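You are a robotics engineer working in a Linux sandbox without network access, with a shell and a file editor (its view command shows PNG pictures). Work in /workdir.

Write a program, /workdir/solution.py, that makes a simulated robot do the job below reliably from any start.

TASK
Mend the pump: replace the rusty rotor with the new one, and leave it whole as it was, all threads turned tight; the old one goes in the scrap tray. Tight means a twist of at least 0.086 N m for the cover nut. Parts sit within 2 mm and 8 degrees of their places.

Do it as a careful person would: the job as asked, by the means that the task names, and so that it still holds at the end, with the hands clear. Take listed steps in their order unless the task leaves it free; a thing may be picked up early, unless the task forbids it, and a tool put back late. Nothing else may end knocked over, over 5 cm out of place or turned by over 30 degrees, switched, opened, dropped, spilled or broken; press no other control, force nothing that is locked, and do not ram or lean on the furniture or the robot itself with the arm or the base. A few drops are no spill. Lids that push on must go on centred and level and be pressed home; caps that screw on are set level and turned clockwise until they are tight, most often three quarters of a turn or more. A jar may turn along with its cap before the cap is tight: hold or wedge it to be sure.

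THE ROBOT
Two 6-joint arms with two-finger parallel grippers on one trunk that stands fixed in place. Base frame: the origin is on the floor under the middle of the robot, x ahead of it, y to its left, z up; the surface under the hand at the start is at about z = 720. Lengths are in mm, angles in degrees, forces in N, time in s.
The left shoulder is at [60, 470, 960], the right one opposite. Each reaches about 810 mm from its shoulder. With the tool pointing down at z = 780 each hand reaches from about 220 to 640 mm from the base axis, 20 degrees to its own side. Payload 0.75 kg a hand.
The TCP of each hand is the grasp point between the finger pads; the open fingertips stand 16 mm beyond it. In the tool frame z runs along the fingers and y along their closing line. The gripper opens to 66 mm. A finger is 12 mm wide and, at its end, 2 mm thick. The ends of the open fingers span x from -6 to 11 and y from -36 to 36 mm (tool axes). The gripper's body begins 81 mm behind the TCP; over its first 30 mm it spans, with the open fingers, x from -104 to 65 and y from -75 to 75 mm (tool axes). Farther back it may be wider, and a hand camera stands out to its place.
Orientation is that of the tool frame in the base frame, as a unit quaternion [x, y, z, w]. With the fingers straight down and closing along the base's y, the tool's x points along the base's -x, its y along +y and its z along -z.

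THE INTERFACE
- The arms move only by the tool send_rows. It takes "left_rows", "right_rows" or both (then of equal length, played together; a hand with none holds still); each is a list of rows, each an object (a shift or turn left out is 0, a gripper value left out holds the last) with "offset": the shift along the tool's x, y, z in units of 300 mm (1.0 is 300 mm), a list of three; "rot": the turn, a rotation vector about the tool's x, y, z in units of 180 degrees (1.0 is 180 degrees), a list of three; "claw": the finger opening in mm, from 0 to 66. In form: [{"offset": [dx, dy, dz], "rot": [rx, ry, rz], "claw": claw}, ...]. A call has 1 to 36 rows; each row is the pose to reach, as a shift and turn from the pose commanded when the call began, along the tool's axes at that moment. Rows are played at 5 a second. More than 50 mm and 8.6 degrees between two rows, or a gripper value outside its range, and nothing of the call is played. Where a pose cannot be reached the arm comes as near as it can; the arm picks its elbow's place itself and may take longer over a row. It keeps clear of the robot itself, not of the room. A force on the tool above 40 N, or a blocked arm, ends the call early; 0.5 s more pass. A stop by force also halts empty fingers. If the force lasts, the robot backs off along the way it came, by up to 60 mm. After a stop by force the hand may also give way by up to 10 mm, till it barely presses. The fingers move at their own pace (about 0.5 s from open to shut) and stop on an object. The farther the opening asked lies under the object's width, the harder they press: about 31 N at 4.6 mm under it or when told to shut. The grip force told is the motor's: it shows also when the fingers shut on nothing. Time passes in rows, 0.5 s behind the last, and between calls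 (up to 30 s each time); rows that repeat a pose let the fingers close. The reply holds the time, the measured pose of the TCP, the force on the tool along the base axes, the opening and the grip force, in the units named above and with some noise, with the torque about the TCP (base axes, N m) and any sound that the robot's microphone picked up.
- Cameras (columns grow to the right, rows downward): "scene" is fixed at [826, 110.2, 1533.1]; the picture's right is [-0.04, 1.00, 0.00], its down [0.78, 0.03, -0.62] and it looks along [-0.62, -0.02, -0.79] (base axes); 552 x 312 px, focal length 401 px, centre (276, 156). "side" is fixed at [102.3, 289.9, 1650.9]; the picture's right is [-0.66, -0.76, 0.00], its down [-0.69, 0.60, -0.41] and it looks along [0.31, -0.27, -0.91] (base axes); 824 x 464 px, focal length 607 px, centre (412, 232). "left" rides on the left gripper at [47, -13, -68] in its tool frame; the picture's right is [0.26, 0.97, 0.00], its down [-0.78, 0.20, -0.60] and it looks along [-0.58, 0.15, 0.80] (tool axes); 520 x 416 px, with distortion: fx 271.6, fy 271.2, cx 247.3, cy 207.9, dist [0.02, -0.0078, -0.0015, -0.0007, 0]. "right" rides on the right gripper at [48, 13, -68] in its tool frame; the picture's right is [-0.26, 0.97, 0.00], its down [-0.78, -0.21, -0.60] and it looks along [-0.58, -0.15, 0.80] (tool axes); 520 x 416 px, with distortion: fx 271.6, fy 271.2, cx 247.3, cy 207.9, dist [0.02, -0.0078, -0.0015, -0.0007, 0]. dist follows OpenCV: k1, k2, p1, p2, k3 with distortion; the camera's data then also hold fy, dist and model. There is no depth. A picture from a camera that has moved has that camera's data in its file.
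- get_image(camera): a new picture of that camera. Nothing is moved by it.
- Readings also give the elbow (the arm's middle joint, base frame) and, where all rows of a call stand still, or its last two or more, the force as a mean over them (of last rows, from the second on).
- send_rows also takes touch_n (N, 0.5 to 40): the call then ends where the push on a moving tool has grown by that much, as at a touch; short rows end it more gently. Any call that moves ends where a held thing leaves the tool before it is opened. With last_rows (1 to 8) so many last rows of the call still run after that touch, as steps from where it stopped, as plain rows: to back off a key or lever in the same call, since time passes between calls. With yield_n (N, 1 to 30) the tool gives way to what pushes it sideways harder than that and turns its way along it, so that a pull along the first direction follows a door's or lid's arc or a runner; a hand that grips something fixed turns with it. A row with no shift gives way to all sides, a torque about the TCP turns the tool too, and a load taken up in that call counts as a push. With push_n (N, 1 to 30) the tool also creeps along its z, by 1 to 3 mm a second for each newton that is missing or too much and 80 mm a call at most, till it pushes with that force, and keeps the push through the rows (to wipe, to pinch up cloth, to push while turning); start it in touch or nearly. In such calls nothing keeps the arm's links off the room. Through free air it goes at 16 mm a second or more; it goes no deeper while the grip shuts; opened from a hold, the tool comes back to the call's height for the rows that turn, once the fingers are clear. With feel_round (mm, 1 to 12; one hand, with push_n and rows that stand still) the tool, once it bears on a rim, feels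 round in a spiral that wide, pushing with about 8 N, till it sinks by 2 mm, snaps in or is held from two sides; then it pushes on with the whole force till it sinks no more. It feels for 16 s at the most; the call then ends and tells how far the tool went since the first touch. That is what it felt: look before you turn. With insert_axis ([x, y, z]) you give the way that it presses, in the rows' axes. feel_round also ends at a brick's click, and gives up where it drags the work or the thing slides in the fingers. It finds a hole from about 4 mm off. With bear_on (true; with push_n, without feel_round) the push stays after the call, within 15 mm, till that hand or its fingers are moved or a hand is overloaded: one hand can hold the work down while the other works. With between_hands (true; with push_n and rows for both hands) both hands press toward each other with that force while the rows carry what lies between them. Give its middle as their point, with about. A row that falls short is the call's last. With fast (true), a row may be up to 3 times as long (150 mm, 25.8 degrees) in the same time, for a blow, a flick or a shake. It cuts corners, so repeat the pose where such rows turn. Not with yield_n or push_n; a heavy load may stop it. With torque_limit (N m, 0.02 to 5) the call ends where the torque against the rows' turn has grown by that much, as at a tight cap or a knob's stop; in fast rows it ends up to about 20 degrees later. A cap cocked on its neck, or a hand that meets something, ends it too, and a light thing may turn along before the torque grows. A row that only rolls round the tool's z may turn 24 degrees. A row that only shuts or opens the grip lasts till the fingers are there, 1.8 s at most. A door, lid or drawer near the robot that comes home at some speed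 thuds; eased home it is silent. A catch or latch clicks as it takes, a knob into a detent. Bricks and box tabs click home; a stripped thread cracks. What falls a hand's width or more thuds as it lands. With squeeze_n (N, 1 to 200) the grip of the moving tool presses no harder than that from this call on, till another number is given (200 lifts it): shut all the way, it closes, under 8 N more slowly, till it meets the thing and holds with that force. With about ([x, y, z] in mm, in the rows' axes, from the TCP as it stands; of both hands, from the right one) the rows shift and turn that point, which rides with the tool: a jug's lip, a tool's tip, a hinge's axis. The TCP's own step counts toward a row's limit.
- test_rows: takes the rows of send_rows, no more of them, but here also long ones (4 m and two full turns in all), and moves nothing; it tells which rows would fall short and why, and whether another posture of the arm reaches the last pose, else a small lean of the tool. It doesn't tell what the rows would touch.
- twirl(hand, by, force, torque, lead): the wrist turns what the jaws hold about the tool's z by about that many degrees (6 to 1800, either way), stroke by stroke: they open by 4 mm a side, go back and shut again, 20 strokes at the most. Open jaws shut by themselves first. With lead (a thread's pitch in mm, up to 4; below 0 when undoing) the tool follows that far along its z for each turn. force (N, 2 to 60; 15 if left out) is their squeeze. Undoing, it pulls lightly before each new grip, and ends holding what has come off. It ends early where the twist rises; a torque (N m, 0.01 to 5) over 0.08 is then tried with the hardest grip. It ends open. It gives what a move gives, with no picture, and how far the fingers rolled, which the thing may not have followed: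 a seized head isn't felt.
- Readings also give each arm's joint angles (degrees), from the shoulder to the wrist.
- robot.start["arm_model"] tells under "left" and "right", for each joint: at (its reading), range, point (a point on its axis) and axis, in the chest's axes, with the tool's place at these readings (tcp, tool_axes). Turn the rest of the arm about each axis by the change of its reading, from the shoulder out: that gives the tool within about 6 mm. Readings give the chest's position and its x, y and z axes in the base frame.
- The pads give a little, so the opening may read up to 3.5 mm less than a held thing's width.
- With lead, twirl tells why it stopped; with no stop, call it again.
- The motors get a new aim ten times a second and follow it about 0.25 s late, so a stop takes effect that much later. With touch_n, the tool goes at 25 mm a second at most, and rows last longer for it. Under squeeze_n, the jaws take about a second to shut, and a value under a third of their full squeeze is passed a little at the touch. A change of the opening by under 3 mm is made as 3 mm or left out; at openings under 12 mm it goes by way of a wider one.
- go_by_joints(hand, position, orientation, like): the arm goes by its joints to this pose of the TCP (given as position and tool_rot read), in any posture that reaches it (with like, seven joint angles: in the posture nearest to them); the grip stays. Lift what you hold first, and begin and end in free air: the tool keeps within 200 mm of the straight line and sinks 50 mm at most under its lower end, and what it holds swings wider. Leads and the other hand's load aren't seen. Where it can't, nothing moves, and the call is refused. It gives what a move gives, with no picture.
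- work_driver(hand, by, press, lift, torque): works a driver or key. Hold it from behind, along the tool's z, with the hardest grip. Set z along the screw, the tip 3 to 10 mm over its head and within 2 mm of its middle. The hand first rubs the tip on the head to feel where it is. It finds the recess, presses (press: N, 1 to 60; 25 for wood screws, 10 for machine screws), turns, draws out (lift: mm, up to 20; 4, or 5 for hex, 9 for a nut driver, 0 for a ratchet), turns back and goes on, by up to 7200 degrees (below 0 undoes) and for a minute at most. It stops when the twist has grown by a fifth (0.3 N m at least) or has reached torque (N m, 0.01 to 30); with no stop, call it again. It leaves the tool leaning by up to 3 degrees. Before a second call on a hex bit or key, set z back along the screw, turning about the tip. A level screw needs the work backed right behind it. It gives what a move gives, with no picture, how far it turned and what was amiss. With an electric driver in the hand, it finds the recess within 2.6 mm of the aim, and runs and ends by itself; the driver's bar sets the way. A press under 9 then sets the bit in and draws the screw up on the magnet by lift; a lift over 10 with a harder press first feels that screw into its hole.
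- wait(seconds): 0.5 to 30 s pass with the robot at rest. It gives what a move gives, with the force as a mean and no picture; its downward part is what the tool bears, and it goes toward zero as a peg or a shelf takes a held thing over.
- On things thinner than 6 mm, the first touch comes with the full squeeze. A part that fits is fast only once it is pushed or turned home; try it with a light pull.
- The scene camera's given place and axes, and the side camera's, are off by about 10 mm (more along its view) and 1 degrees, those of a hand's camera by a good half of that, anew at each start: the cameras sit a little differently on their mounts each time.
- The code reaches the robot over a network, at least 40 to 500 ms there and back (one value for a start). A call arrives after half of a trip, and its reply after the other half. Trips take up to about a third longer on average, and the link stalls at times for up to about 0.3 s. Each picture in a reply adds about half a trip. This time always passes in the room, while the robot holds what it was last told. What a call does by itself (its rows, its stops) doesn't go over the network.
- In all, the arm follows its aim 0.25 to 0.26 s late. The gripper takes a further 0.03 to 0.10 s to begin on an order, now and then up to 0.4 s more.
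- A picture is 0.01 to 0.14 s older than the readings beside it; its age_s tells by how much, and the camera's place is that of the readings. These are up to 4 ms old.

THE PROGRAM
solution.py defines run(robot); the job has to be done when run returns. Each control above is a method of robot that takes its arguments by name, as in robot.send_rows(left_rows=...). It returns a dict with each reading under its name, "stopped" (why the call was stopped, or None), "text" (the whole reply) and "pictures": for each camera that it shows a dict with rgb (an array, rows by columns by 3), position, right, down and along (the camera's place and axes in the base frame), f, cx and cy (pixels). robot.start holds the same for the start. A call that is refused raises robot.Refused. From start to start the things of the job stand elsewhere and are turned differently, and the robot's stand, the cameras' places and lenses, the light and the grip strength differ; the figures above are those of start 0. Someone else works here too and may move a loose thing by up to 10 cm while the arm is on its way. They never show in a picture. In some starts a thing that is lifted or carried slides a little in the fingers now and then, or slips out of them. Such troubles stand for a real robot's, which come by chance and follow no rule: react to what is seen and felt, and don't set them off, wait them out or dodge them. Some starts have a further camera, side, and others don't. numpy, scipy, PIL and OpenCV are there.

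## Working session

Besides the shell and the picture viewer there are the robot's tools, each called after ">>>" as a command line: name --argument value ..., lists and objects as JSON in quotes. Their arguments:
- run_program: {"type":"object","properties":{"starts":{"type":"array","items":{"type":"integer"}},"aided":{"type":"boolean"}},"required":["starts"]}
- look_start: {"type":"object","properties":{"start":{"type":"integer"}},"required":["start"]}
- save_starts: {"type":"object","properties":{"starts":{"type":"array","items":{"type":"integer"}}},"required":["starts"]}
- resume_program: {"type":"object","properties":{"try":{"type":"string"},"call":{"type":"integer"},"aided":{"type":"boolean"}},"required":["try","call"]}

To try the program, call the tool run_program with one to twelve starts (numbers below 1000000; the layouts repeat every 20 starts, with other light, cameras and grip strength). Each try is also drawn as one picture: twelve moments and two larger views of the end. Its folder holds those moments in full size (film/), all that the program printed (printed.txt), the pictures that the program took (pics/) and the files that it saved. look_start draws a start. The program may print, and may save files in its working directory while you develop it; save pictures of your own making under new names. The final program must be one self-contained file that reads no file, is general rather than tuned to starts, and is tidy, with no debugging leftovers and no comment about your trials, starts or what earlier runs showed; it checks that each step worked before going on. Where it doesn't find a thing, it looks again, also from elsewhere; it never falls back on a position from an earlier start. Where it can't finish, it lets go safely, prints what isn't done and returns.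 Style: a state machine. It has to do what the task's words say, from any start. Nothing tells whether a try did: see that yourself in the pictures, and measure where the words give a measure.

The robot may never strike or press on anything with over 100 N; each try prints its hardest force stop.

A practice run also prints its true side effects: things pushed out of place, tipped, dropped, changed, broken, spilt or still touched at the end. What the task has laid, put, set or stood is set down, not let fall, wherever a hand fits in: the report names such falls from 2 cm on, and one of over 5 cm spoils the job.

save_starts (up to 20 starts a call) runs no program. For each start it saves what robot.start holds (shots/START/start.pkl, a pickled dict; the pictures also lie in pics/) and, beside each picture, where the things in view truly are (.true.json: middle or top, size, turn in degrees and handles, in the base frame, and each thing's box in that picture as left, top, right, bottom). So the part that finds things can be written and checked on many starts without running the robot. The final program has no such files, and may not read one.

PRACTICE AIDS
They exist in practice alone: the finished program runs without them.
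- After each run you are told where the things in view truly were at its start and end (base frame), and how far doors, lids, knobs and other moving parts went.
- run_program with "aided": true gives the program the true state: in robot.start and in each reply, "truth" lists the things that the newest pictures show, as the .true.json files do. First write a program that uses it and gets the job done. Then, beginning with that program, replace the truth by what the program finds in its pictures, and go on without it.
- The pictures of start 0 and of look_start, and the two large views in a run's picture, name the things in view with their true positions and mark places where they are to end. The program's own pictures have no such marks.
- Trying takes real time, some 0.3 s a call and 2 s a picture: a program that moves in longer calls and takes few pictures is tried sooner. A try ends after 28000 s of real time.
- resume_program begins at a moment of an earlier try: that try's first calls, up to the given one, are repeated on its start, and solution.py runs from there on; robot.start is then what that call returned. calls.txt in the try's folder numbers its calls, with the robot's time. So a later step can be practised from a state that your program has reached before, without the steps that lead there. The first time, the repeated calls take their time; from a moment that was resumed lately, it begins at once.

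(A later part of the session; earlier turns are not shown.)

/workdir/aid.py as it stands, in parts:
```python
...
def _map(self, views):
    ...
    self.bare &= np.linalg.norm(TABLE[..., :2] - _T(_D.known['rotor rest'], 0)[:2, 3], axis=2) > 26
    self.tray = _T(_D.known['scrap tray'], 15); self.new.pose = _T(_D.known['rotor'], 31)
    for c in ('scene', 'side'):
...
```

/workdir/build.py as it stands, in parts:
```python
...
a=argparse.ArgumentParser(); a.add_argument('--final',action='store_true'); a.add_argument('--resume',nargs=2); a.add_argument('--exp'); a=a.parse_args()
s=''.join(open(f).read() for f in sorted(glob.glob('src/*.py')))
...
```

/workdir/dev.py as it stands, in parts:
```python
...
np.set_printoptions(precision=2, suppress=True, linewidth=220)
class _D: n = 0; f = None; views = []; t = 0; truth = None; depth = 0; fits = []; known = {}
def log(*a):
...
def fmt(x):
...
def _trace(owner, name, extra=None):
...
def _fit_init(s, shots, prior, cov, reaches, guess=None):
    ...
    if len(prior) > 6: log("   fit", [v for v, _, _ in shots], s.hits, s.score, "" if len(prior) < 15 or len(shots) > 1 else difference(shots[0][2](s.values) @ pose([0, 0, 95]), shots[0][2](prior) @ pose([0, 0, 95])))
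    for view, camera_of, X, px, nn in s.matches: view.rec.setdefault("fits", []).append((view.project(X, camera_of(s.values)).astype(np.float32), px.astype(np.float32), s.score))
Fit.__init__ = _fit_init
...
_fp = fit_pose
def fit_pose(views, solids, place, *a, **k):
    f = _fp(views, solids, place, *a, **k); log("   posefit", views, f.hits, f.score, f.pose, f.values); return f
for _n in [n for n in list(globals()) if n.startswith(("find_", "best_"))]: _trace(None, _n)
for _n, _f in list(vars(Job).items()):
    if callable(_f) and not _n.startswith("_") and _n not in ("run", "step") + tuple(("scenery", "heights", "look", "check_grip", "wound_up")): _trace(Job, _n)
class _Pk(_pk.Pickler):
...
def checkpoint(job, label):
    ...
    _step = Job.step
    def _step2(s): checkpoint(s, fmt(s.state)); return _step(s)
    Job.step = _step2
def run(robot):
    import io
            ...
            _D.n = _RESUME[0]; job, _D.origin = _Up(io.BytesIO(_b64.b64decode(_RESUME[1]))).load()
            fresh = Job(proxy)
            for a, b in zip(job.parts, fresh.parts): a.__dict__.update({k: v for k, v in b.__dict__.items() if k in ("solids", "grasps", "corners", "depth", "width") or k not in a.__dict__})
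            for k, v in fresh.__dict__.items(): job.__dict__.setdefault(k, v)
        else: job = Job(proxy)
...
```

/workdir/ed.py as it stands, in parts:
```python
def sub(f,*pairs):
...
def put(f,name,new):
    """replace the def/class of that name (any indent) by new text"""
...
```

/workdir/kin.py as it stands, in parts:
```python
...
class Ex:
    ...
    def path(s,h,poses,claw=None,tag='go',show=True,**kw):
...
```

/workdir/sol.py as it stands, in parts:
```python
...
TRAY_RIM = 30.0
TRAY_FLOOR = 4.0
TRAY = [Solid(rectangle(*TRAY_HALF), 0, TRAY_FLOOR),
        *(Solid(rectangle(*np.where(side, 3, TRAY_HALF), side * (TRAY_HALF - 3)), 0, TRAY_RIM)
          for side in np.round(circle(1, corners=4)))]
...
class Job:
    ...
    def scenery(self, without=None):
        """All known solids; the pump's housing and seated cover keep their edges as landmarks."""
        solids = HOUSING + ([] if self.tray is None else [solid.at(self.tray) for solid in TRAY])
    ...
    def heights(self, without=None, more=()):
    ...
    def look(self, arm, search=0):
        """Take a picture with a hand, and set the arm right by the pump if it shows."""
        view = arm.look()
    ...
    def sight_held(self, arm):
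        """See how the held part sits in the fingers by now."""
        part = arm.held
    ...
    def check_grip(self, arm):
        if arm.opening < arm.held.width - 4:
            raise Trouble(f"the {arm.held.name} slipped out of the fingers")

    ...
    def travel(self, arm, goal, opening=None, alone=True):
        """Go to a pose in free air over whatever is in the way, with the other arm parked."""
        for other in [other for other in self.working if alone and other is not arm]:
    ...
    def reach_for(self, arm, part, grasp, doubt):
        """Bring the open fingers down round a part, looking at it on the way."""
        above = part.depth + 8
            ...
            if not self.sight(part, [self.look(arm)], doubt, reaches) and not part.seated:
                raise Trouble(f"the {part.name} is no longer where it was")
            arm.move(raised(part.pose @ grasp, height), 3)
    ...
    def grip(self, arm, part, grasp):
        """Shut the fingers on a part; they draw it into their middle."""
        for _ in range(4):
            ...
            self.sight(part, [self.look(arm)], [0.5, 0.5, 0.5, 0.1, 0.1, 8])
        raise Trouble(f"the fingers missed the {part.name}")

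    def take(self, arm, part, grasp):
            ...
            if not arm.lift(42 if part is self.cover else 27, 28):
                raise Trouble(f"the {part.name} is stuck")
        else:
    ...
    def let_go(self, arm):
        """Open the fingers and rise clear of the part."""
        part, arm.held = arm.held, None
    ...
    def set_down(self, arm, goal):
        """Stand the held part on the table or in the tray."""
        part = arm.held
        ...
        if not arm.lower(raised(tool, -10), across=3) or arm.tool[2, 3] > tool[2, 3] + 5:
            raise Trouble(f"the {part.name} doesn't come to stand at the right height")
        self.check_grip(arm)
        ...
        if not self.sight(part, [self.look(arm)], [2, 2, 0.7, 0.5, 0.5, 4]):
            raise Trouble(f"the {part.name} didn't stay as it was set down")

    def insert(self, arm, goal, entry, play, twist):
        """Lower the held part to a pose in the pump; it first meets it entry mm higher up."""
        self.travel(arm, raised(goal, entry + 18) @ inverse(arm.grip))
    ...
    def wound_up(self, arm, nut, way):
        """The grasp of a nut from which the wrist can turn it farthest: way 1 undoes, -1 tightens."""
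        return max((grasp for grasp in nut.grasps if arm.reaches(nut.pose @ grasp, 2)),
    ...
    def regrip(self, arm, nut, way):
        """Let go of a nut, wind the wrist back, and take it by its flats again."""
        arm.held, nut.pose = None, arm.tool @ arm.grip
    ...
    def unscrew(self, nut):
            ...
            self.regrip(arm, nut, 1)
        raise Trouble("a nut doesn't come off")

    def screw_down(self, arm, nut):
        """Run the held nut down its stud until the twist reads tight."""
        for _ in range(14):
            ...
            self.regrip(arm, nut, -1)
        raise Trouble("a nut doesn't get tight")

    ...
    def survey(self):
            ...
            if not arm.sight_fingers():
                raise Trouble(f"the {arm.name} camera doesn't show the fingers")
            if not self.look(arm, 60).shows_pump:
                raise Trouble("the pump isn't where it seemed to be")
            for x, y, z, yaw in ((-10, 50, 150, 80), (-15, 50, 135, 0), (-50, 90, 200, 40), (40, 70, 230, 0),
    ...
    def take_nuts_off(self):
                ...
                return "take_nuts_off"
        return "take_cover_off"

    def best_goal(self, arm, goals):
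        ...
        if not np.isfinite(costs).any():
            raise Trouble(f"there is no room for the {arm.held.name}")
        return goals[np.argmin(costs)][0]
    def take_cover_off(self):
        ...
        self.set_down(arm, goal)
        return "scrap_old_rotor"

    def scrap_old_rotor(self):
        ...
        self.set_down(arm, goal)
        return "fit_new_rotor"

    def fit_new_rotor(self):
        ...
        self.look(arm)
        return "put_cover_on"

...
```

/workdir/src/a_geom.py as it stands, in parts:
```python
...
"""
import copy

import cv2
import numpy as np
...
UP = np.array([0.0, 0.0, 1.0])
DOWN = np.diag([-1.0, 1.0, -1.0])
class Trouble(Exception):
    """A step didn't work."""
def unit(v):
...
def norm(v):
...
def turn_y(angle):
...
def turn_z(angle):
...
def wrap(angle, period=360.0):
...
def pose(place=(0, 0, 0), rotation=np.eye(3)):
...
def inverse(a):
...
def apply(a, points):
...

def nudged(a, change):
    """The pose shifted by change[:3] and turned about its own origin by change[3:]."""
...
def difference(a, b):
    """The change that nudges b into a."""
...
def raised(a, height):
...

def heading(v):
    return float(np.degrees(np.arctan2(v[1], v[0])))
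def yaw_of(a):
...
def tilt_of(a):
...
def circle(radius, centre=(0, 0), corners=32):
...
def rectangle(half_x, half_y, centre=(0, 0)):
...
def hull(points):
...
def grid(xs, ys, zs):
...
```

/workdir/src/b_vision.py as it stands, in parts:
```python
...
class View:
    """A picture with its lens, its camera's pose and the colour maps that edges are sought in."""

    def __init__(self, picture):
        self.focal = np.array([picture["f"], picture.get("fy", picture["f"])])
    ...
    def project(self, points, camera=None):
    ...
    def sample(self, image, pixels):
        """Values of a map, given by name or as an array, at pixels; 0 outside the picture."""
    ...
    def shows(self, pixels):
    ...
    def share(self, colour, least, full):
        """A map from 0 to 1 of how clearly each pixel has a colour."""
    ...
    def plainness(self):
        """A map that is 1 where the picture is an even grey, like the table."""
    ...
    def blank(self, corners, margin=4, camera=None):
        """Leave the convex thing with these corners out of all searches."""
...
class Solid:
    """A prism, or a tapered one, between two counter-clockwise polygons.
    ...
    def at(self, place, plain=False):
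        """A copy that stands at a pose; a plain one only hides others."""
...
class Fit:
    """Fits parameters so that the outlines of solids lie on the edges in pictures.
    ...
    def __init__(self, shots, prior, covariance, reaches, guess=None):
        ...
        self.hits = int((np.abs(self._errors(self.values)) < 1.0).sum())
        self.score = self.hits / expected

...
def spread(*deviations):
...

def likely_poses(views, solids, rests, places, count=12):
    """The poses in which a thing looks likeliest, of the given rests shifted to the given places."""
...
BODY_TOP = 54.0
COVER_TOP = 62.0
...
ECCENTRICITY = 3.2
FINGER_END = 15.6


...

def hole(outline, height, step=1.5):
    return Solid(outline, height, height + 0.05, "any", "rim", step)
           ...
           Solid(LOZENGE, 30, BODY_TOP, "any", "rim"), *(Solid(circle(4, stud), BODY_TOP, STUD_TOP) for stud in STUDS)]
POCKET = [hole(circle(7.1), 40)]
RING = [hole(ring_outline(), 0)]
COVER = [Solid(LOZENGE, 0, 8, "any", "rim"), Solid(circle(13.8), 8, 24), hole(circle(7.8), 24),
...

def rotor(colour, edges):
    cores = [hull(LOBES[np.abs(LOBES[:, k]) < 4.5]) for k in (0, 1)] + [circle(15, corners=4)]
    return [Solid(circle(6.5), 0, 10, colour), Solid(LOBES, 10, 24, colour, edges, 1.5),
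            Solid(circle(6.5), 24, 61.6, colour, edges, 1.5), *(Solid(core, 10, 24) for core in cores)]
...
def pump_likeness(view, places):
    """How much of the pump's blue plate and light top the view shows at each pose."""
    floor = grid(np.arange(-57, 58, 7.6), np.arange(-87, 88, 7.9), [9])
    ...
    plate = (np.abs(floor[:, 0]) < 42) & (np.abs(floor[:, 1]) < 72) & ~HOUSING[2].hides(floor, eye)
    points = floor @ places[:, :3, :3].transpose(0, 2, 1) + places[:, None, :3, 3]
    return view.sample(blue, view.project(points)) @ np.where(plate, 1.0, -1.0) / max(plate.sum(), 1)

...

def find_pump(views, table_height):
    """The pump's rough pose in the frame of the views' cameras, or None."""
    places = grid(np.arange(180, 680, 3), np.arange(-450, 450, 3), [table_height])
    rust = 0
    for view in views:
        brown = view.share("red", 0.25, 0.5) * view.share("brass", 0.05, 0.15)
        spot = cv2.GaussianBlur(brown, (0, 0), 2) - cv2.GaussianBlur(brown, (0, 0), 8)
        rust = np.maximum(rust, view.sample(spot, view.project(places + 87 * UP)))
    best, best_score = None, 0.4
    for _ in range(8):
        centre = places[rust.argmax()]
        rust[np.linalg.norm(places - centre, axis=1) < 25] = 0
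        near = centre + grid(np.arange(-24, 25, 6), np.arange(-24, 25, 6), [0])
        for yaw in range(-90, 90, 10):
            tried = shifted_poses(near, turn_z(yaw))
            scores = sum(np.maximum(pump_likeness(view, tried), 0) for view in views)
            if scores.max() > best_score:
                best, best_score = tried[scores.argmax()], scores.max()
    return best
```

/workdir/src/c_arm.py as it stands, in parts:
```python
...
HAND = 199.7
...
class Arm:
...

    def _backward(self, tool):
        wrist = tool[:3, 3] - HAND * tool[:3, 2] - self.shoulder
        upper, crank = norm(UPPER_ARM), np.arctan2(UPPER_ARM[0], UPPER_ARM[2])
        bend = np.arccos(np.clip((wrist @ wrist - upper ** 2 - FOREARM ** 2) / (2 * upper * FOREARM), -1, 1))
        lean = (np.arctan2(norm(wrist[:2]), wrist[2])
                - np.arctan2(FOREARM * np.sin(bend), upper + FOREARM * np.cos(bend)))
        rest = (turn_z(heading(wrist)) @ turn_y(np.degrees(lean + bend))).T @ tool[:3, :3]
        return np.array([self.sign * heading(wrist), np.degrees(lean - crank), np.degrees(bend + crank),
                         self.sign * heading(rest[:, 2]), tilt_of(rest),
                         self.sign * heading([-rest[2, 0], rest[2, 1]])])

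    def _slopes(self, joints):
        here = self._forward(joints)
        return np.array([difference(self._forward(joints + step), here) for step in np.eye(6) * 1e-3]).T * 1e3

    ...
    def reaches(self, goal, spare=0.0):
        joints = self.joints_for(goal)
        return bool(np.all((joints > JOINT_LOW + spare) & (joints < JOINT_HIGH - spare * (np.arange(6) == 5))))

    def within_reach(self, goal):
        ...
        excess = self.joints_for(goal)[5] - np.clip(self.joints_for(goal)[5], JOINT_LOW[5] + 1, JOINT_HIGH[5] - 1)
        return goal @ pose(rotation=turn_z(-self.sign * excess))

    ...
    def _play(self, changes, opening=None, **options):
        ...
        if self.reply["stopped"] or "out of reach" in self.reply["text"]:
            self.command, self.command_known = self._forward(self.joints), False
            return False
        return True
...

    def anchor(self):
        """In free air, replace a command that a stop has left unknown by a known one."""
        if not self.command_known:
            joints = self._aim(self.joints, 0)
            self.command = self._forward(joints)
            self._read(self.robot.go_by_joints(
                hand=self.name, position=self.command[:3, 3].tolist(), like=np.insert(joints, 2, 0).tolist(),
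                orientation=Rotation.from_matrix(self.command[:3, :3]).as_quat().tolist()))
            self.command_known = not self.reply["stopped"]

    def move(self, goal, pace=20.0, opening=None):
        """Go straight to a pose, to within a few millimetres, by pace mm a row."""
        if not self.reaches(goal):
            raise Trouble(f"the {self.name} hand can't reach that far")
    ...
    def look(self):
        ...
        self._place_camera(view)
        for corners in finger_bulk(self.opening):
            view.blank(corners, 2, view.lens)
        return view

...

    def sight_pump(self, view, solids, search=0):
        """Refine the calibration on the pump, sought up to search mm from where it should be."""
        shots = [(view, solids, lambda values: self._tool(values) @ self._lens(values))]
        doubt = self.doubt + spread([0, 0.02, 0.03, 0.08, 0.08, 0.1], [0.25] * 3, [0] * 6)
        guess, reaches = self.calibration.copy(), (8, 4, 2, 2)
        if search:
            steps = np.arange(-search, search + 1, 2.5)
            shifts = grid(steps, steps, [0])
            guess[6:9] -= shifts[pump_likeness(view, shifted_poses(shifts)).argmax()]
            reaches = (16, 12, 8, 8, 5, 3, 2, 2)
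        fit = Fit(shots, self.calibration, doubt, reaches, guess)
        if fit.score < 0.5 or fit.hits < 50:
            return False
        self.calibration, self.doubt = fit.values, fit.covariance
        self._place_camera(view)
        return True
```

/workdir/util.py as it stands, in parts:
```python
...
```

View /workdir/v/m.png

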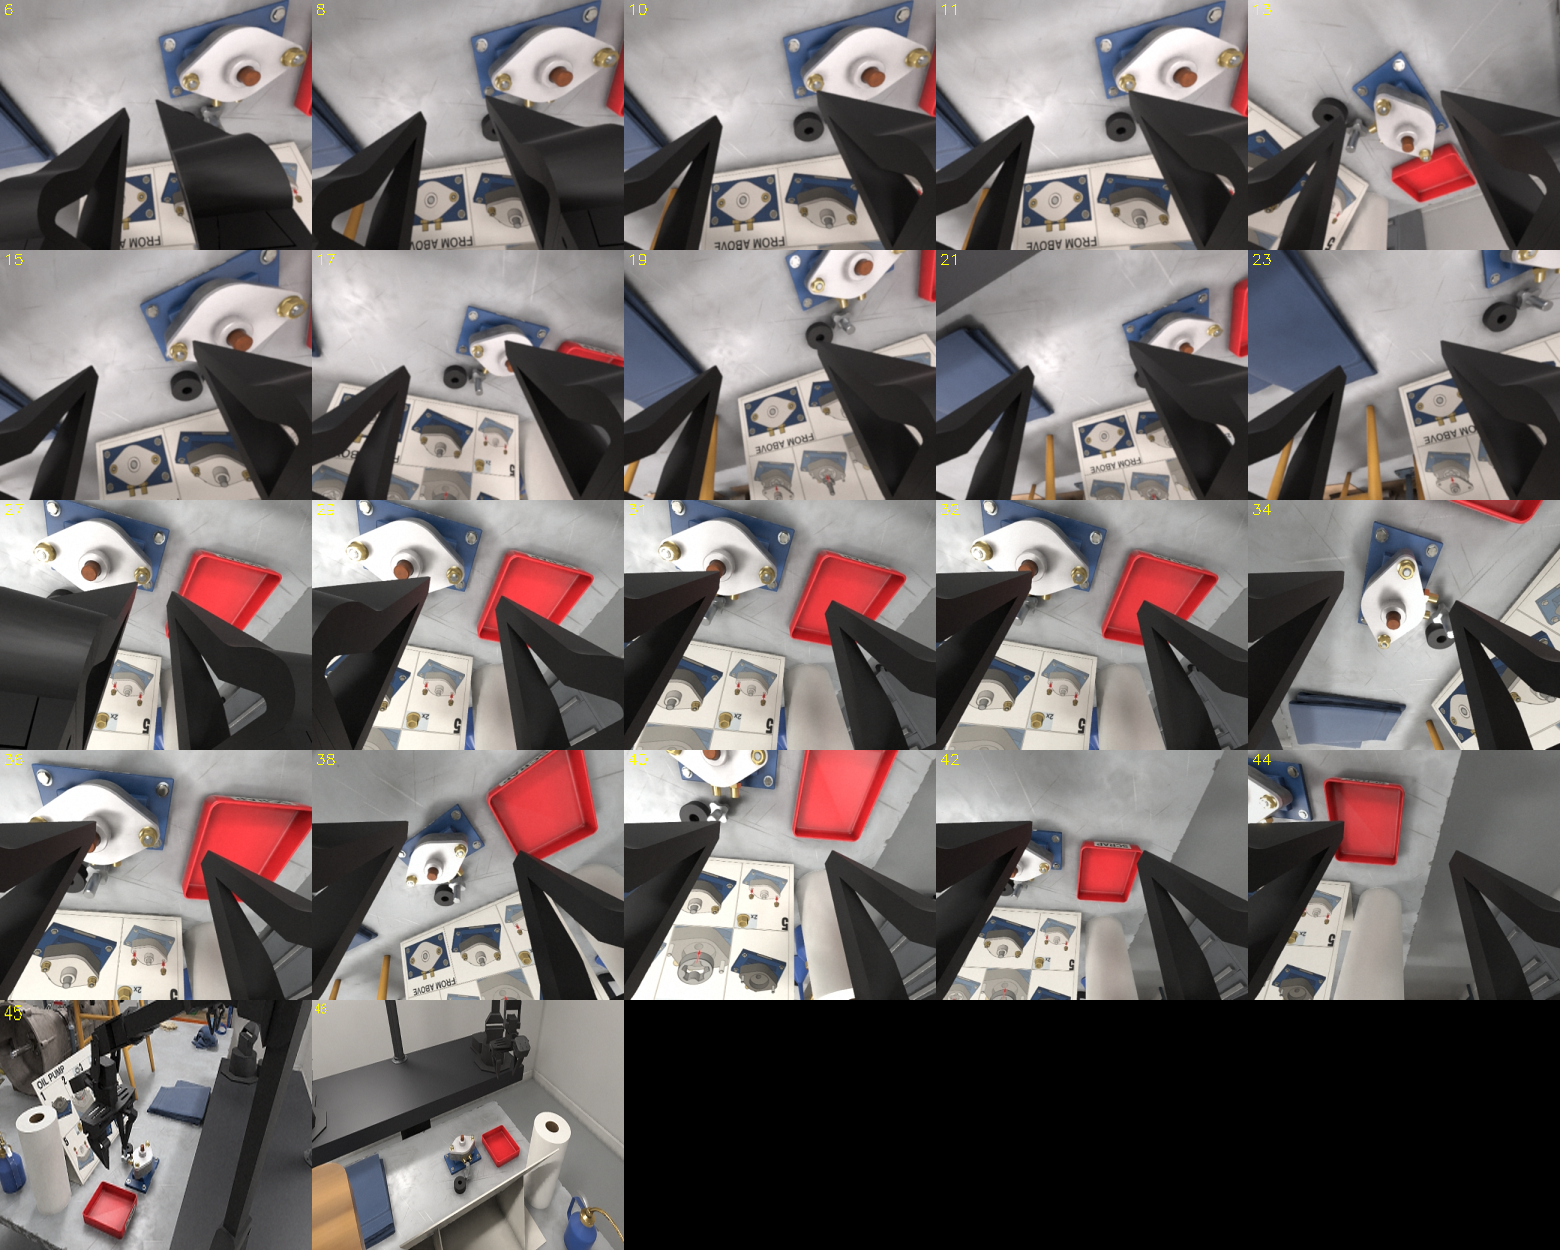

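View /workdir/start0/pics/000_side.png

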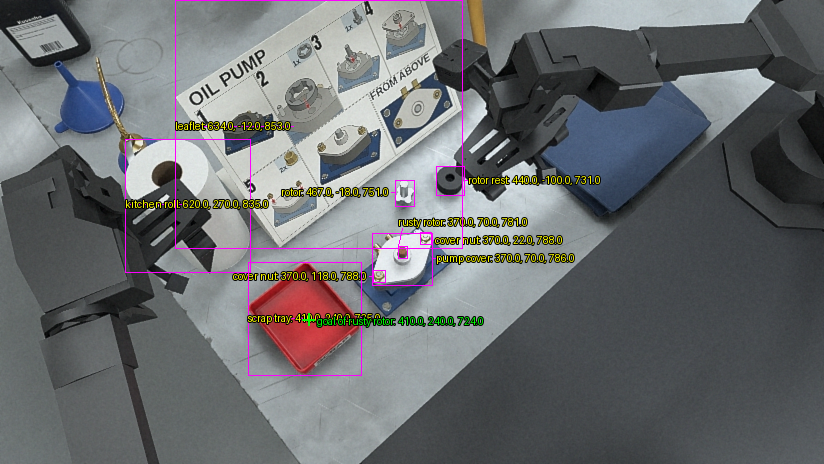

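```bash
cd /workdir && mkdir -p bak/v2 && cp src/*.py dev.py bak/v2/ && python - <<'EOF'
from ed import *
sub('src/a_geom.py',
('import copy\n','import copy\nfrom collections import Counter\n'),
('''def nudged(a, change):''','''def apply_each(poses, points):
    return points @ poses[:, :3, :3].transpose(0, 2, 1) + poses[:, None, :3, 3]


def nudged(a, change):'''),
('''def heading(v):''','''def turned(a, angle):
    """The pose turned about its own z."""
    return a @ pose(rotation=turn_z(angle))


def heading(v):'''))
f='src/b_vision.py'
put(f,'blank','''
    def beside(self, shapes, margin, camera=None):
        """A map that is 0 on and near convex shapes, each given by its corners, and 1 elsewhere."""
        mask = np.ones_like(self.maps["free"])
        for corners in shapes:
            outline = cv2.convexHull(np.clip(self.project(corners, camera), -9000, 9000).astype(np.int32))
            cv2.fillConvexPoly(mask, outline, 0)
            cv2.polylines(mask, [outline], True, 0, 2 * margin + 1)
        return mask
''')
sub(f,
('POCKET = [hole(circle(7.1), 40)]\n',''),
('''FINGER_END = 15.6
''','''TRAY_FLOOR = 4.0
FINGER_END = 15.6
'''),
('''def hole(outline''','''def rounded(half_x, half_y, radius=11):
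    arcs = circle(radius, corners=16)
    return np.array([corner + arcs[(4 * k + 8 + step) % 16] for k, corner in
                     enumerate(rectangle(half_x - radius, half_y - radius)) for step in range(5)])


def hole(outline'''),
('''

def rotor(colour, edges):''','''TRAY = [Solid(rounded(67, 57), 0, 30.5, "red", step=4, upper=rounded(70.7, 60.7))]
TRAY_BULK = [Solid(rectangle(70, 60), 0, TRAY_FLOOR),
             *(Solid(rectangle(3, 60, (x, 0)), 0, 30) for x in (-67, 67)),
             *(Solid(rectangle(70, 3, (0, y)), 0, 30) for y in (-57, 57))]


def rotor(colour, edges):'''),
('''    points = floor @ places[:, :3, :3].transpose(0, 2, 1) + places[:, None, :3, 3]
    return view.sample(blue, view.project(points)) @''','''    return view.sample(blue, view.project(apply_each(places, floor))) @'''),
("blue plate and light top the view","blue plate the view"))
put(f,'find_pump','''
def find_pump(views, table_height):
    """The pump's rough pose in the frame of the views' cameras: a rusty spot over a blue plate."""
    places = grid(np.arange(180, 680, 3), np.arange(-450, 450, 3), [table_height])
    rust = 0
    for view in views:
        brown = view.share("red", 0.25, 0.5) * view.share("brass", 0.05, 0.15)
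        spot = cv2.GaussianBlur(brown, (0, 0), 2) - cv2.GaussianBlur(brown, (0, 0), 8)
        rust = np.maximum(rust, view.sample(spot, view.project(places + 87 * UP)))
    best, best_score = None, 0.15
    for _ in range(8):
        centre = places[rust.argmax()]
        rust[np.linalg.norm(places - centre, axis=1) < 25] = 0
        near = centre + grid(np.arange(-40, 41, 5), np.arange(-40, 41, 5), [0])
        for yaw in range(-90, 90, 5):
            scores = np.array([pump_likeness(view, shifted_poses(near, turn_z(yaw))) for view in views])
            weights = np.maximum(scores.max(1), 0) ** 2
            if weights.sum() > best_score:
                place = np.average(near[scores.argmax(1)], 0, weights)
                best, best_score = pose(place, turn_z(yaw)), weights.sum()
    if best is None:
        raise Trouble("the pump isn't to be seen")
    return best
''')
EOF
grep -n "TRAY" src/b_vision.py | head; python - <<'EOF'
import os; os.chdir('/workdir')
exec(open('src/a_geom.py').read()+open('src/b_vision.py').read())
import sys; sys.path.insert(0,'.')
from util import *
import time
from multiprocessing import Pool
def go(s):
    cv2.setNumThreads(1)
    S=start(s); t=time.time(); b=find_pump([View(p) for p in S['pictures'].values()],720)
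    c=[t for t in truth(s) if t['name']=='pump cover'][0]['centre']
    return f"{s}: {(b[:2,3]-c[:2]).round()} {yaw_of(b):.0f} {time.time()-t:.0f}s"
print(' | '.join(Pool(2).map(go,range(40))))
EOF
```

```text
270:TRAY_FLOOR = 4.0
309:TRAY = [Solid(rounded(67, 57), 0, 30.5, "red", step=4, upper=rounded(70.7, 60.7))]
310:TRAY_BULK = [Solid(rectangle(70, 60), 0, TRAY_FLOOR),
0: [1. 1.] 0 8s | 1: [-3. -0.] 0 5s | 2: [ 7. -1.] 0 5s | 3: [1. 6.] 0 6s | 4: [ 4. -7.] 0 6s | 5: [ 2. -7.] 0 8s | 6: [-4.  1.] 0 5s | 7: [7. 8.] 0 5s | 8: [-2. -2.] 0 5s | 9: [-3.  0.] 0 6s | 10: [  0. -13.] 0 6s | 11: [ 4. 16.] -5 6s | 12: [-8.  1.] 0 6s | 13: [4. 0.] 0 6s | 14: [-8. -8.] 0 6s | 15: [-5. -6.] 0 6s | 16: [ 1. -3.] 0 5s | 17: [ 6. -9.] 0 5s | 18: [ -3. -10.] 0 6s | 19: [ 0. -0.] 0 5s | 20: [18.  7.] 0 6s | 21: [3. 2.] 0 6s | 22: [ 3. -0.] 0 5s | 23: [-6.  5.] 0 6s | 24: [-1.  6.] 0 6s | 25: [  1. -12.] 0 6s | 26: [-5.  2.] 0 6s | 27: [5. 8.] 0 5s | 28: [4. 6.] 0 5s | 29: [ 8. -1.] 0 6s | 30: [-2.  5.] 0 5s | 31: [1. 3.] 0 6s | 32: [1. 2.] 0 6s | 33: [-5. -5.] 0 6s | 34: [ -3. -10.] 0 5s | 35: [ 0. -2.] 0 5s | 36: [ 4. -3.] 0 5s | 37: [-7.  6.] 0 5s | 38: [ 4. -7.] 5 5s | 39: [-10. -10.] 0 6s
```

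```bash
cd /workdir && for s in 27 28 32; do grep TRUTH runs/017_start$s/log.txt | grep -o -E "^\[[0-9]+|pump cover [^;]*" | paste -s | sed -E 's/(\[[0-9]+\t)+(\[[0-9]+\t)/\2/g' | tr '\t' ' ' | rev | cut -c1-300 | rev; done; grep TRUTH runs/017_start28/log.txt | tail -3 | cut -c1-250; cat tt.py; python tt.py 017_start{22,23,25,26,30,31}
```

```text
[480 793s]        TRUTH cover nut [ 0. 48. 68.] y-132.0 t0
[494 814s]      TRUTH cover nut [ 0. 48. 68.] y174.0 t0
[499 822s]       TRUTH cover nut [-94.  39.   5.] y27.0 t0
"""tt.py RUN... : per nut, torque readings at the end of tightening; slides in the grip; wiggles"""
import sys,re
for run in sys.argv[1:]:
    L=open(f'runs/{run}/log.txt').read().split('\n'); out=[]; cur=None; ws=0
    for i,l in enumerate(L):
        m=re.search(r'T \[\S+ \S+ (\S+)\] w (\S+) (\S+)',l)
        if m: last=f"{float(m[1])*100:.0f}"+(f"(w{float(m[2]):.1f})" if float(m[2])>12.7 else '')
        if 'torque grew' in l: cur=(cur or [])+['STOP'+l.split()[0][1:]+':'+last]
        if cur is not None and re.search(r'roll \w+ -\d(\.\d+)? ',l): cur.append(last)
        if ' wiggle ' in l: ws+=1
        if ' insert ' in l: out.append(f'ins:{ws}'); ws=0
        if ' screw_down ' in l:
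            y=next((re.search(r'cover nut \[.*?\] y(\S+)',k)[1] for k in L[i:] if 'TRUTH' in k and 'cover nut' in k),'?'); out.append(' '.join(cur or [])+' =>'+y+' |'); cur=None
        if ' sight_held ' in l and 'posefit' in L[i-2]:
            v=[float(x) for x in re.search(r'\[([^\[]*)\]$',L[i-2])[1].split()]; sc=float(L[i-2].split('] ')[2].split()[1])
            if max(map(abs,v[:3]))>1.6 or max(map(abs,v[3:]))>2.5 or 'False' in L[i-1]: out.append(f"[slide {l.split()[0][1:]} {L[i-1].split('Job ')[1].split(' [')[0]} {sc} {[round(x,1) for x in v]}]")
    print(run,*out)
017_start22 [slide 312 new rotor 0.64 [-0.2, 0.1, -2.2, -0.0, -2.3, -0.1]] ins:0 ins:0 ins:0 STOP471:-7 11 17 29 =>165.0 | ins:0 STOP581:-5 10 20 19 =>154.0 |
017_start23 [slide 323 new rotor 0.65 [-0.7, 0.0, -0.3, 0.1, -2.7, 0.2]] ins:0 ins:0 ins:0 STOP475:-17 12 19 27 =>164.0 | ins:0 STOP603:-3 12 15 22 =>145.0 |
017_start25 ins:0 ins:0 ins:0 STOP491:-9 14 23 =>156.0 | ins:0 STOP592:-18 9 17 24 =>154.0 |
017_start26 ins:0 ins:0 ins:0 STOP466:-16 9 19 23 =>165.0 | ins:0 STOP567:-16 4 14 19 =>143.0 |
017_start30 [slide 247 cover 0.92 [0.2, -0.1, 5.5, -0.1, 0.7, 0.0]] ins:0 ins:0 ins:0 STOP483:-11 17 17 =>165.0 | ins:0 STOP589:-7 16 18 =>157.0 |
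017_start31 [slide 292 rusty rotor 0.5 [-1.2, 0.2, 2.0, 0.1, -0.2, 0.5]] ins:0 ins:0 ins:0 STOP479:-15 12 13 20 =>163.0 | ins:0 STOP618:-7 9 22 18 =>-157.0 |bash: rev: command not found
bash: rev: command not found
bash: rev: command not found
bash: rev: command not found
bash: rev: command not found
bash: rev: command not found
```

```bash
cd /workdir && for s in 27 32; do grep -o -E "pump cover [^;]*" runs/017_start$s/log.txt | tail -3; done
python - <<'EOF'
from ed import *
f='src/c_arm.py'
put(f,'__init__','''
    def __init__(self, robot, name):
        self.robot, self.name = robot, name
        self.sign = -1 if name == "left" else 1
        start = robot.start
        self.shoulder = np.add(start["arm_model"][name]["point"][1], np.round(start["chest position"]))
        self._read(start)
        self.command, self.command_known = self._forward(self.joints), False
        self.mount = inverse(self.command) @ View(start["pictures"][name]).camera
        self.held, self.grip = None, None
        self.set_bench(pose())

    def set_bench(self, bench):
        """Work in this frame from now on, with a fresh calibration."""
        self.base = inverse(bench)
        self.calibration = np.zeros(15)
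        self.doubt = spread([4, 0.7, 1, 3, 3, 4], [30, 30, 10], [8] * 3, [0.7] * 3)
''')
put(f,'_backward','''
    def _backward(self, tool):
        """The joint angles for a pose, or for each of a stack of poses."""
        x, y, z = (tool[..., :3, 3] - HAND * tool[..., :3, 2] - self.shoulder).T
        upper, crank = norm(UPPER_ARM), np.arctan2(UPPER_ARM[0], UPPER_ARM[2])
        bend = np.arccos(np.clip((x * x + y * y + z * z - upper ** 2 - FOREARM ** 2) / (2 * upper * FOREARM), -1, 1))
        lean = np.arctan2(np.hypot(x, y), z) - np.arctan2(FOREARM * np.sin(bend), upper + FOREARM * np.cos(bend))
        swing = np.arctan2(y, x)
        forearm = Rotation.from_euler("ZY", np.array([swing, lean + bend]).T)
        rest = (forearm.inv().as_matrix() @ tool[..., :3, :3]).T
        return np.degrees([self.sign * swing, lean - crank, bend + crank,
                           self.sign * np.arctan2(rest[2, 1], rest[2, 0]), np.arccos(np.clip(rest[2, 2], -1, 1)),
                           self.sign * np.arctan2(rest[1, 2], -rest[0, 2])]).T
''')
sub(f,
("return bool(np.all((joints > JOINT_LOW + spare) & (joints < JOINT_HIGH - spare * (np.arange(6) == 5))))","return np.all((joints > JOINT_LOW + spare) & (joints < JOINT_HIGH - spare * (np.arange(6) == 5)), axis=-1)"),
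("""            self.command, self.command_known = self._forward(self.joints), False
            return False""","""            self.command = self._forward(self.joints - 0.75 * self._friction(self.joints)[0])
            self.command_known = False
            return False"""),
("""        for corners in finger_bulk(self.opening):
            view.blank(corners, 2, view.lens)
""","""        view.maps["free"] = view.beside(finger_bulk(self.opening), 2, view.lens)
"""),
("return goal @ pose(rotation=turn_z(-self.sign * excess))","return turned(goal, -self.sign * excess)"))
put(f,'anchor','''
    def anchor(self):
        """In free air, replace a command that a stop has left unknown by a known one."""
        if self.command_known:
            return
        joints = self._aim(self.joints, 0)
        command = self._forward(joints)
        with suppress(self.robot.Refused):
            self._read(self.robot.go_by_joints(
                hand=self.name, position=command[:3, 3].tolist(), like=np.insert(joints, 2, 0).tolist(),
                orientation=Rotation.from_matrix(command[:3, :3]).as_quat().tolist()))
            self.command, self.command_known = command, not self.reply["stopped"]
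''')
put(f,'sight_pump','''
    def sight_pump(self, view, solids, search=0):
        """Refine the calibration on the pump, sought up to search mm from where it should be."""
        shots = [(view, solids, lambda values: self._tool(values) @ self._lens(values))]
        doubt = self.doubt + spread([0, 0.02, 0.03, 0.08, 0.08, 0.1], [0.25] * 3, [0] * 6)
        fits = [Fit(shots, self.calibration, doubt, (8, 4, 2, 2))]
        steps = np.arange(-search, search + 1, 2.5)
        shifts = grid(steps, steps, [0])
        for roll in np.arange(-search, search + 1, 30) / 5 if search else ():
            guess = self.calibration + roll * np.eye(15)[5]
            view.camera = shots[0][2](guess)
            guess[6:9] -= shifts[pump_likeness(view, shifted_poses(shifts)).argmax()]
            fits.append(Fit(shots, self.calibration, doubt, (16, 12, 8, 8, 5, 3, 2, 2), guess))
        fit = max(fits, key=lambda fit: fit.hits * fit.score)
        found = fit.score > 0.5 and fit.hits > 50
        if found:
            self.calibration, self.doubt = fit.values, fit.covariance
        self._place_camera(view)
        return found
''')
sub('src/a_geom.py',('from collections import Counter\n','from collections import Counter\nfrom contextlib import suppress\n'))
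EOF
cat > src/d_plan.py <<'EOF'
# ---------------------------------------------------------------- the things and the room on the bench

CELL = 3.0
TABLE = grid(np.arange(-300, 330, CELL), np.arange(-420, 420, CELL), [0]).reshape(-1, int(840 / CELL), 3)
ROBOT_BODY = Solid(rectangle(190, 600), 700, 845, step=500)


class Thing:
    """A loose thing: its shape, the poses in which it rests on a level surface, and where it is.

    It looks the same after a turn by period. Each fall is a tilt and a roll in which it may lie.
    """

    def __init__(self, name, solids, period, falls=(), bulk=None):
        self.name, self.solids, self.bulk, self.period = name, solids, bulk or solids, period
        self.pose, self.lost, self.seated, self.seat = pose(), True, False, None
        self.corners = np.vstack([solid.corners for solid in solids])
        self.rests = [pose()]
        for tilt, roll in falls:
            rotation = turn_y(tilt) @ turn_z(roll)
            corners = self.corners @ rotation.T
            self.rests.append(pose(-np.r_[corners[:, :2].mean(0), corners[:, 2].min()], rotation))

    def turned_rests(self, rests):
        """The rests in all their headings, finely enough for a search."""
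        result = []
        for rest in rests:
            radius = np.linalg.norm(apply(rest, self.corners)[:, :2], axis=1).max()
            period = self.period if abs(rest[2, 2]) > 0.99 else 360
            count = int(np.ceil(period / max(300 / radius, 10)))
            result += [pose(rotation=turn_z(period * k / count)) @ rest for k in range(count)]
        return result

    def on_pump(self):
        x, y, z = apply(self.pose, self.corners).T
        return bool(np.any((np.abs(x) < 42) & (np.abs(y) < 64) & (z > 45)))


class Part(Thing):
    """A part of the pump, with its seat there and the ways to grasp it.

    The fingertips go down to grip_height on it, with its axis pad mm from the tool's, and read width.
    In and out of its seat it goes only with a hand that leans by no more than lean.
    """

    def __init__(self, name, solids, period, falls, seat, grip_height, pad, width, yaw_step, lean):
        super().__init__(name, solids, period, falls)
        self.pose, self.lost, self.seated, self.seat, self.tight = seat, False, True, seat, False
        self.grip_height, self.width = grip_height, width
        angles = grid(range(-70, 71, 10), range(0, 360, yaw_step), [0])[:, :2]
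        self.straight = np.abs(angles[:, 0]) <= lean
        self.grasps = np.array([
            pose((grip_height + 5 * np.abs(turn_y(tilt)[2]).sum()) * UP, turn_z(yaw) @ turn_y(tilt) @ DOWN)
            @ pose([-pad, 0, 5 - FINGER_END]) for tilt, yaw in angles])

    def overhang(self, tool):
        """How far the part stands above the fingertips."""
        return apply(self.pose, self.corners)[:, 2].max() - apply(tool, hand_points(self.width))[:, 2].min()


def make_parts():
    """The two nuts, the cover, the rusty rotor and the new one."""
    nuts = [Part("nut", NUT, 60, [(102, 30), (180, 0)], pose([*stud, COVER_TOP]), 4.0, 0.8, 12.2, 60, 0)
            for stud in STUDS[::-1]]
    cover = Part("cover", COVER, 180, [], pose(BODY_TOP * UP), 11.0, 2.3, 27.3, 15, 20)
    old, new = (Part(name, solids, 90, [(102, 45), (90, 45)], pose(ROTOR_FOOT * UP), 36.0, 2.3, 13.2, 15, 30)
                for name, solids in (("rusty rotor", rotor("rust", "outline")), ("new rotor", rotor("any", "all"))))
    new.lost, new.seated = True, False
    return nuts, cover, old, new


@functools.lru_cache(None)
def hand_points(opening):
    """Points on the fingers, the gripper's body, its camera and the wrist, in the tool frame."""
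    rings = [finger.corners for length in (8, 16, 28, 40, 55) for finger in fingers(opening, length)]
    plates = ((-22, 22, 76, -81), (-42, 65, 32, -81), (38, 72, 30, -58), (-104, -50, 24, -98))
    body = [grid(np.linspace(x0, x1, (x1 - x0) // 12 + 2), np.linspace(-y, y, y // 6 + 2), [z]) for x0, x1, y, z in plates]
    wrist = grid([-104, -45, 0, 65], [-35, 0, 35], [-140]), grid([-45, 45], [-45, 45], [-200])
    return np.unique(np.vstack([*rings, *finger_bulk(opening)[2:], *body, *wrist]), axis=0)


def cells(points):
    """The indices of the table's cells under points."""
    index = np.round((points[..., :2] - TABLE[0, 0, :2]) / CELL).astype(int)
    return tuple(np.moveaxis(np.clip(index, 0, np.array(TABLE.shape[:2]) - 1), -1, 0))


def depth_within(mask):
    return cv2.distanceTransform(mask.astype(np.uint8), cv2.DIST_L2, 5) * CELL


def tops_of(solids):
    """How high the solids stand on each cell of the table."""
    tops = np.zeros(TABLE.shape[:2], np.float32)
    for solid in sorted(solids, key=lambda solid: solid.corners[:, 2].max()):
        outline = cv2.convexHull(np.array(cells(solid.corners)[::-1], np.int32).T)
        cv2.fillConvexPoly(tops, outline, float(solid.corners[:, 2].max()))
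    return tops


class TableMap:
    """Which cells are bare table: an even grey in the nearest views, in one stretch with the pump."""

    def __init__(self):
        self.votes = np.zeros((2, *TABLE.shape[:2]))
        self.bare = None

    def update(self, views, solids):
        self.votes *= 0.25
        for view in views:
            pixels, free = view.project(TABLE), view.beside([solid.corners for solid in solids], 3)
            weight = view.shows(pixels) * view.sample(free, pixels) / np.square(TABLE - view.camera[:3, 3]).sum(2)
            self.votes += [weight * view.sample(view.plainness(), pixels), weight]
        plain = self.votes[0] / (self.votes[1] + 1e-30)
        plain[depth_within(tops_of(solids) == 0) < 10] = 1
        labels = cv2.connectedComponents((depth_within(plain > 0.7) > 21).astype(np.uint8))[1]
        self.bare = (depth_within(labels != labels[cells(np.zeros(3))]) < 33) & (plain > 0.4)


class Room:
    """How high things stand on the table; what is neither bare nor known is taken for a steep heap."""

    def __init__(self, bare, solids):
        tops, unknown = tops_of(solids), ~bare
        self.heights = np.where(unknown & (tops == 0), np.minimum(22 + 1.2 * depth_within(unknown), 240), tops)
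        self.widened = [cv2.dilate(self.heights, np.ones((size, size))) for size in (1, 5, 9)]

    def clearance(self, points, widen=0):
        return (points[..., 2] - self.widened[widen][cells(points)]).min(-1)

    def strain(self, arm, tools, opening):
        """How ill each pose suits an arm, by lean, stretch and nearness to things; infinite if it can't be."""
        able = arm.reaches(tools, 6) & arm.reaches(raised(tools, 70), 3) & (tools[:, 2, 2] < -0.3)
        joints, points = arm.joints_for(tools)[able], apply_each(tools[able], hand_points(opening))
        under = cells(points)
        touching = np.array([(points[..., 2] - heights[under]).min(1) < 1 for heights in self.widened])
        costs = np.full(len(tools), np.inf)
        costs[able] = (np.where(touching[0], np.inf, 3 * touching[1] + touching[2]) + self.heights[under].max(1) / 150
                       + 6 * np.arccos(np.minimum(-tools[able, 2, 2], 1)) + np.maximum(52 - joints[:, 2], 0) ** 2 / 100
                       + np.maximum(25 - joints[:, 4], 0) / 3 + np.abs(joints[:, 5]) / 400)
        return costs

    def free_spots(self, part, rests, level=0.0, near=(0, 0)):
        """Poses in which a part has room on the surface at this level, each with a cost."""
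        room, places = depth_within(self.heights == level), TABLE[::3, ::3].reshape(-1, 3) + level * UP
        spots = []
        for rest in (pose(rotation=turn_z(yaw)) @ rest for rest in rests for yaw in range(0, 360, 45)):
            rim = hull(apply(rest, part.corners)[:, :2])
            gaps = room[cells(places[:, None, :2] + np.r_[rim, rim[::3] / 2])].min(1)
            costs = 40 / np.clip(gaps, 10, 45) + np.linalg.norm(places[:, :2] - near, axis=1) / 100
            costs[gaps < 10] = np.inf
            for _ in range(12):
                best = costs.argmin()
                if np.isfinite(costs[best]):
                    spots.append((pose(places[best]) @ rest, costs[best]))
                costs[np.linalg.norm(places - places[best], axis=1) < (20 if level else 45)] = np.inf
        return spots

    def route(self, arms, part, goals, into_seat):
        """The first leg of the easiest way to bring a part to one of the goals, each a pose with a cost.

        Gives the arm, the grasp, where the leg ends, and whether that is a goal or a stop on the table.
        """
        def strains(place):
            return np.hstack([self.strain(arm, place @ part.grasps, part.width + 14) for arm in arms])

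        ways = [(arm, grasp) for arm in arms for grasp in part.grasps]
        leaning = np.where(np.tile(part.straight, len(arms)), 0, np.inf)
        picks = strains(part.pose) + (leaning if part.seated else 0)
        costs = np.array([strains(goal) + cost + (leaning if into_seat else 0) for goal, cost in goals])
        for stops in range(3):
            if not goals:
                break
            if np.isfinite(picks + costs).any():
                goal, way = np.unravel_index(np.argmin(picks + costs), costs.shape)
                return (*ways[way], goals[goal][0], stops == 0)
            if stops == 0:
                goals = self.free_spots(part, part.rests)
                halts = np.array([strains(goal) + cost / 2 for goal, cost in goals]).reshape(-1, len(ways))
            costs = halts + (halts + costs.min(0)).min(1, keepdims=True)
        raise Trouble(f"no hand can move the {part.name} from where it is")


EOF
sed -i 's/^import copy$/import copy\nimport functools/' src/a_geom.py
cat > src/e_job.py <<'EOF'
# ---------------------------------------------------------------- the skills

NEAR = (6, 4, 2, 2)
FAR = (12, 8, 5, 3, 2, 2)
IN_PLACE = [0.3, 0.3, 0.1, 0.1, 0.1, 0.5]
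STANDING = [4, 4, 0.7, 0.5, 0.5, 8]
ASKEW = [4, 4, 4, 8, 8, 8]
TIGHT_TWIST = 0.16


class Mechanic:
    """Knows where the things are, and how to look for them, carry them and turn them."""

    def __init__(self, robot):
        self.robot = robot
        self.nuts, self.cover, self.old, self.new = make_parts()
        self.parts = [self.cover, self.old, self.new, *self.nuts]
        self.tray = Thing("scrap tray", TRAY, 180, bulk=TRAY_BULK)
        self.things = [self.tray, *self.parts]
        self.arms = [Arm(robot, name) for name in ("right", "left")]
        self.working = list(self.arms)
        self.table = TableMap()

    # What is where

    def scenery(self, without=None):
        """All known solids; the pump's housing and seated cover keep their edges as landmarks."""
        for arm in self.arms:
            if arm.held:
                arm.held.pose = arm.tool @ arm.grip
        landmark = COVER[0] if self.cover.seated else None
        return HOUSING + [solid.at(thing.pose, solid is not landmark) for thing in self.things
                          if thing is not without and not thing.lost for solid in thing.bulk]

    def room(self, without=None, more=()):
        arm = self.arms[0]
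        body = ROBOT_BODY.at(pose(arm.calibration[6:9] * [1, 1, 0]) @ arm.base)
        return Room(self.table.bare, [*self.scenery(without), body, *more])

    def look(self, arm, search=0):
        """Take a picture with a hand, and set the arm right by the pump if it shows."""
        view = arm.look()
        view.shows_pump = arm.sight_pump(view, self.scenery(), search)
        return view

    def look_round(self, arm, place):
        """Four views from above a place, with the wrist rolled on in between."""
        goal = arm.within_reach(arm.upright(place))
        way = 1 if arm.roll_left(1) > arm.roll_left(-1) else -1
        self.travel(arm, turned(goal, way * (307 - arm.roll_left(way, goal))), None if arm.held else 66)
        views = []
        while len(views) < 4:
            if views and not arm.roll(90 * way):
                raise Trouble(f"the {arm.name} hand was stopped")
            views.append(self.look(arm))
            if arm.held:
                views[-1].maps["free"] *= views[-1].beside([apply(arm.tool @ arm.grip, arm.held.corners)], 8)
        return views

    def best_fit(self, thing, views, guesses, doubt, reaches=NEAR, axes=np.eye(3)):
        others = self.scenery(thing)
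        fits = (fit_pose(views, thing.solids + [solid.at(inverse(guess), True) for solid in others],
                         guess, doubt, reaches, axes) for guess in guesses)
        return max(fits, key=lambda fit: fit.score)

    def sight(self, thing, views, doubt, reaches=NEAR, axes=np.eye(3), guesses=None):
        """Fit a thing's pose anew; tells whether it is about where it was thought to be."""
        fit = self.best_fit(thing, views, guesses or [thing.pose], doubt, reaches, axes)
        if fit.score > 0.4:
            thing.pose = fit.pose
        return fit.score > 0.4

    def find(self, thing, views):
        """Search views for a thing on the table, on other things and on its seat; tells whether it shows."""
        places = TABLE + tops_of(self.scenery(thing))[..., None] * UP
        places = places[depth_within(~self.table.bare) < 25 + np.abs(thing.corners[:, :2]).max()]
        for rests in (thing.rests[:1], thing.rests[1:]):
            rests = thing.turned_rests(rests)
            guesses = likely_poses(views, thing.solids, rests, places, 8)
            if thing.seat is not None:
                guesses += likely_poses(views, thing.solids, rests, thing.seat[:3, 3] + grid([0], [0], range(24)), 3)
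            if guesses:
                level, askew = (self.best_fit(thing, views, guesses, doubt, FAR[1:]) for doubt in (STANDING, ASKEW))
                fit = askew if askew.score > level.score + 0.1 else level
                if fit.score > 0.5:
                    twins = [turned(fit.pose, angle) for angle in range(0, 360, thing.period)]
                    thing.pose = min(twins, key=lambda twin: norm(difference(twin, thing.pose)[3:]))
                    return True
        return False

    def seek(self, thing, views):
        """Look for a lost thing: in these views, then where it last was, then all over the table."""
        def look_at(place, height):
            arm = min(self.arms, key=lambda arm: 1000 * (not arm.held) + 60 * (arm not in self.working) + arm.sign * place[1])
            return self.look_round(arm, np.r_[place - 50 * unit(place), height])

        stations = [(thing.pose[:2, 3], 160), ((-40, -200), 190), ((-40, 200), 190), ((-100, 0), 200), ((90, 0), 200)]
        for station in stations + [None]:
            if self.find(thing, views):
                close = look_at(thing.pose[:2, 3], 165)
                if self.sight(thing, close, STANDING):
                    thing.lost = False
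                    return close
            if station:
                views = look_at(np.array(station[0], float), station[1]) + views[:8]
        return []

    def note_seated(self, part):
        """Tell from its pose whether a part sits in its place; a nut does once it is on its stud."""
        error = difference(part.pose, part.seat)
        depth = 10 if part in self.nuts else 1.8
        part.seated = norm(error[:2]) < 2 and error[2] < depth and tilt_of(part.pose) < 6

    def in_tray(self, part):
        middle = apply(inverse(self.tray.pose) @ part.pose, part.corners).mean(0)
        return bool(np.all(np.abs(middle) < [64, 54, 45]))

    def check_grip(self, arm):
        if arm.opening < arm.held.width - 4:
            raise Trouble(f"the {arm.held.name} slipped out of the fingers")

    def sight_held(self, arm):
        """See how the held part sits in the fingers by now."""
        part = arm.held
        self.check_grip(arm)
        view = self.look(arm)
        part.pose = arm.tool @ arm.grip
        if self.sight(part, [view], [0.7, 0.3, 2.5, 0.5, 4, 1.5], FAR, arm.tool[:3, :3]):
            arm.grip = inverse(arm.tool) @ part.pose
        return view

    # Moving about

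    def park(self, arm):
        self.travel(arm, arm.upright(apply(arm.base, [300, -arm.sign * 400, 1010])), 66, alone=False)
        self.working.remove(arm)

    def travel(self, arm, goal, opening=None, alone=True):
        """Go to a pose in free air over whatever is in the way, with the other arm parked."""
        for other in [other for other in self.working if alone and other is not arm]:
            self.park(other)
        self.working += [arm] * (arm not in self.working)
        start = arm.tool
        marks = [goal]
        if self.table.bare is not None:
            room, points = self.room(arm.held), hand_points(round(max(arm.opening, opening or 0)))
            if arm.held:
                points = np.r_[points, apply(arm.grip, arm.held.corners[::3])]
            change = difference(goal, start)
            if abs(arm.joints_for(goal)[5] - arm.joints[5]) > 20:
                points = np.vstack([points @ turn_z(angle) for angle in range(0, 360, 20)])
            way = [nudged(start, change * share) for share in np.linspace(0, 1, int(norm(change[:3]) / 8) + 2)]
            lacking = np.array([12 - room.clearance(apply(mark, points), 1) for mark in way])
            if lacking.max() > 4:
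                level = max(mark[2, 3] + lack for mark, lack in zip(way, lacking) if lack > 0)
                marks = [arm.within_reach(raised(end, level - end[2, 3])) for end in (start, goal)
                         if level > end[2, 3] + 2] + marks
        for mark in marks:
            if norm(difference(mark, arm.tool)[:2]) > 20:
                arm.anchor()
            arm.move(mark, 12 if arm.held else 20, opening if mark is goal else None)
            if arm.held:
                self.check_grip(arm)

    # Picking and placing

    def spots_for(self, part, more=()):
        """Where a part that is out of the pump may be set down on the table."""
        return self.room(part, more).free_spots(part, part.rests[:1], near=part.seat[:2, 3])

    def tray_spots(self):
        room = self.room(self.old)
        floor = room.heights[cells(self.tray.pose[:3, 3])]
        return room.free_spots(self.old, self.old.rests, floor, self.tray.pose[:2, 3])

    def arrange(self, part, goals, into_seat=False):
        """Choose the arm, grasp and goal for a part; if need be it is first stood elsewhere on the table."""
        if part.lost:
            raise Trouble(f"the {part.name} is nowhere to be seen")
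        for _ in range(4):
            arm, grasp, goal, direct = self.room(part).route(self.arms, part, goals, into_seat)
            if direct:
                return arm, grasp, goal
            self.take(arm, part, grasp)
            self.set_down(arm, goal)
        raise Trouble(f"the {part.name} can't be brought to its place")

    def reach_for(self, arm, part, grasp):
        """Bring the open fingers down round a part, looking at it on the way."""
        above, doubt = part.overhang(part.pose @ grasp) + 8, IN_PLACE if part.seated else STANDING
        self.travel(arm, raised(part.pose @ grasp, above + 20), part.width + 14)
        for height, reaches in ((above, FAR), (0, NEAR)):
            if not self.sight(part, [self.look(arm)], doubt, reaches) and not part.seated:
                part.lost = True
                raise Trouble(f"the {part.name} is no longer where it was")
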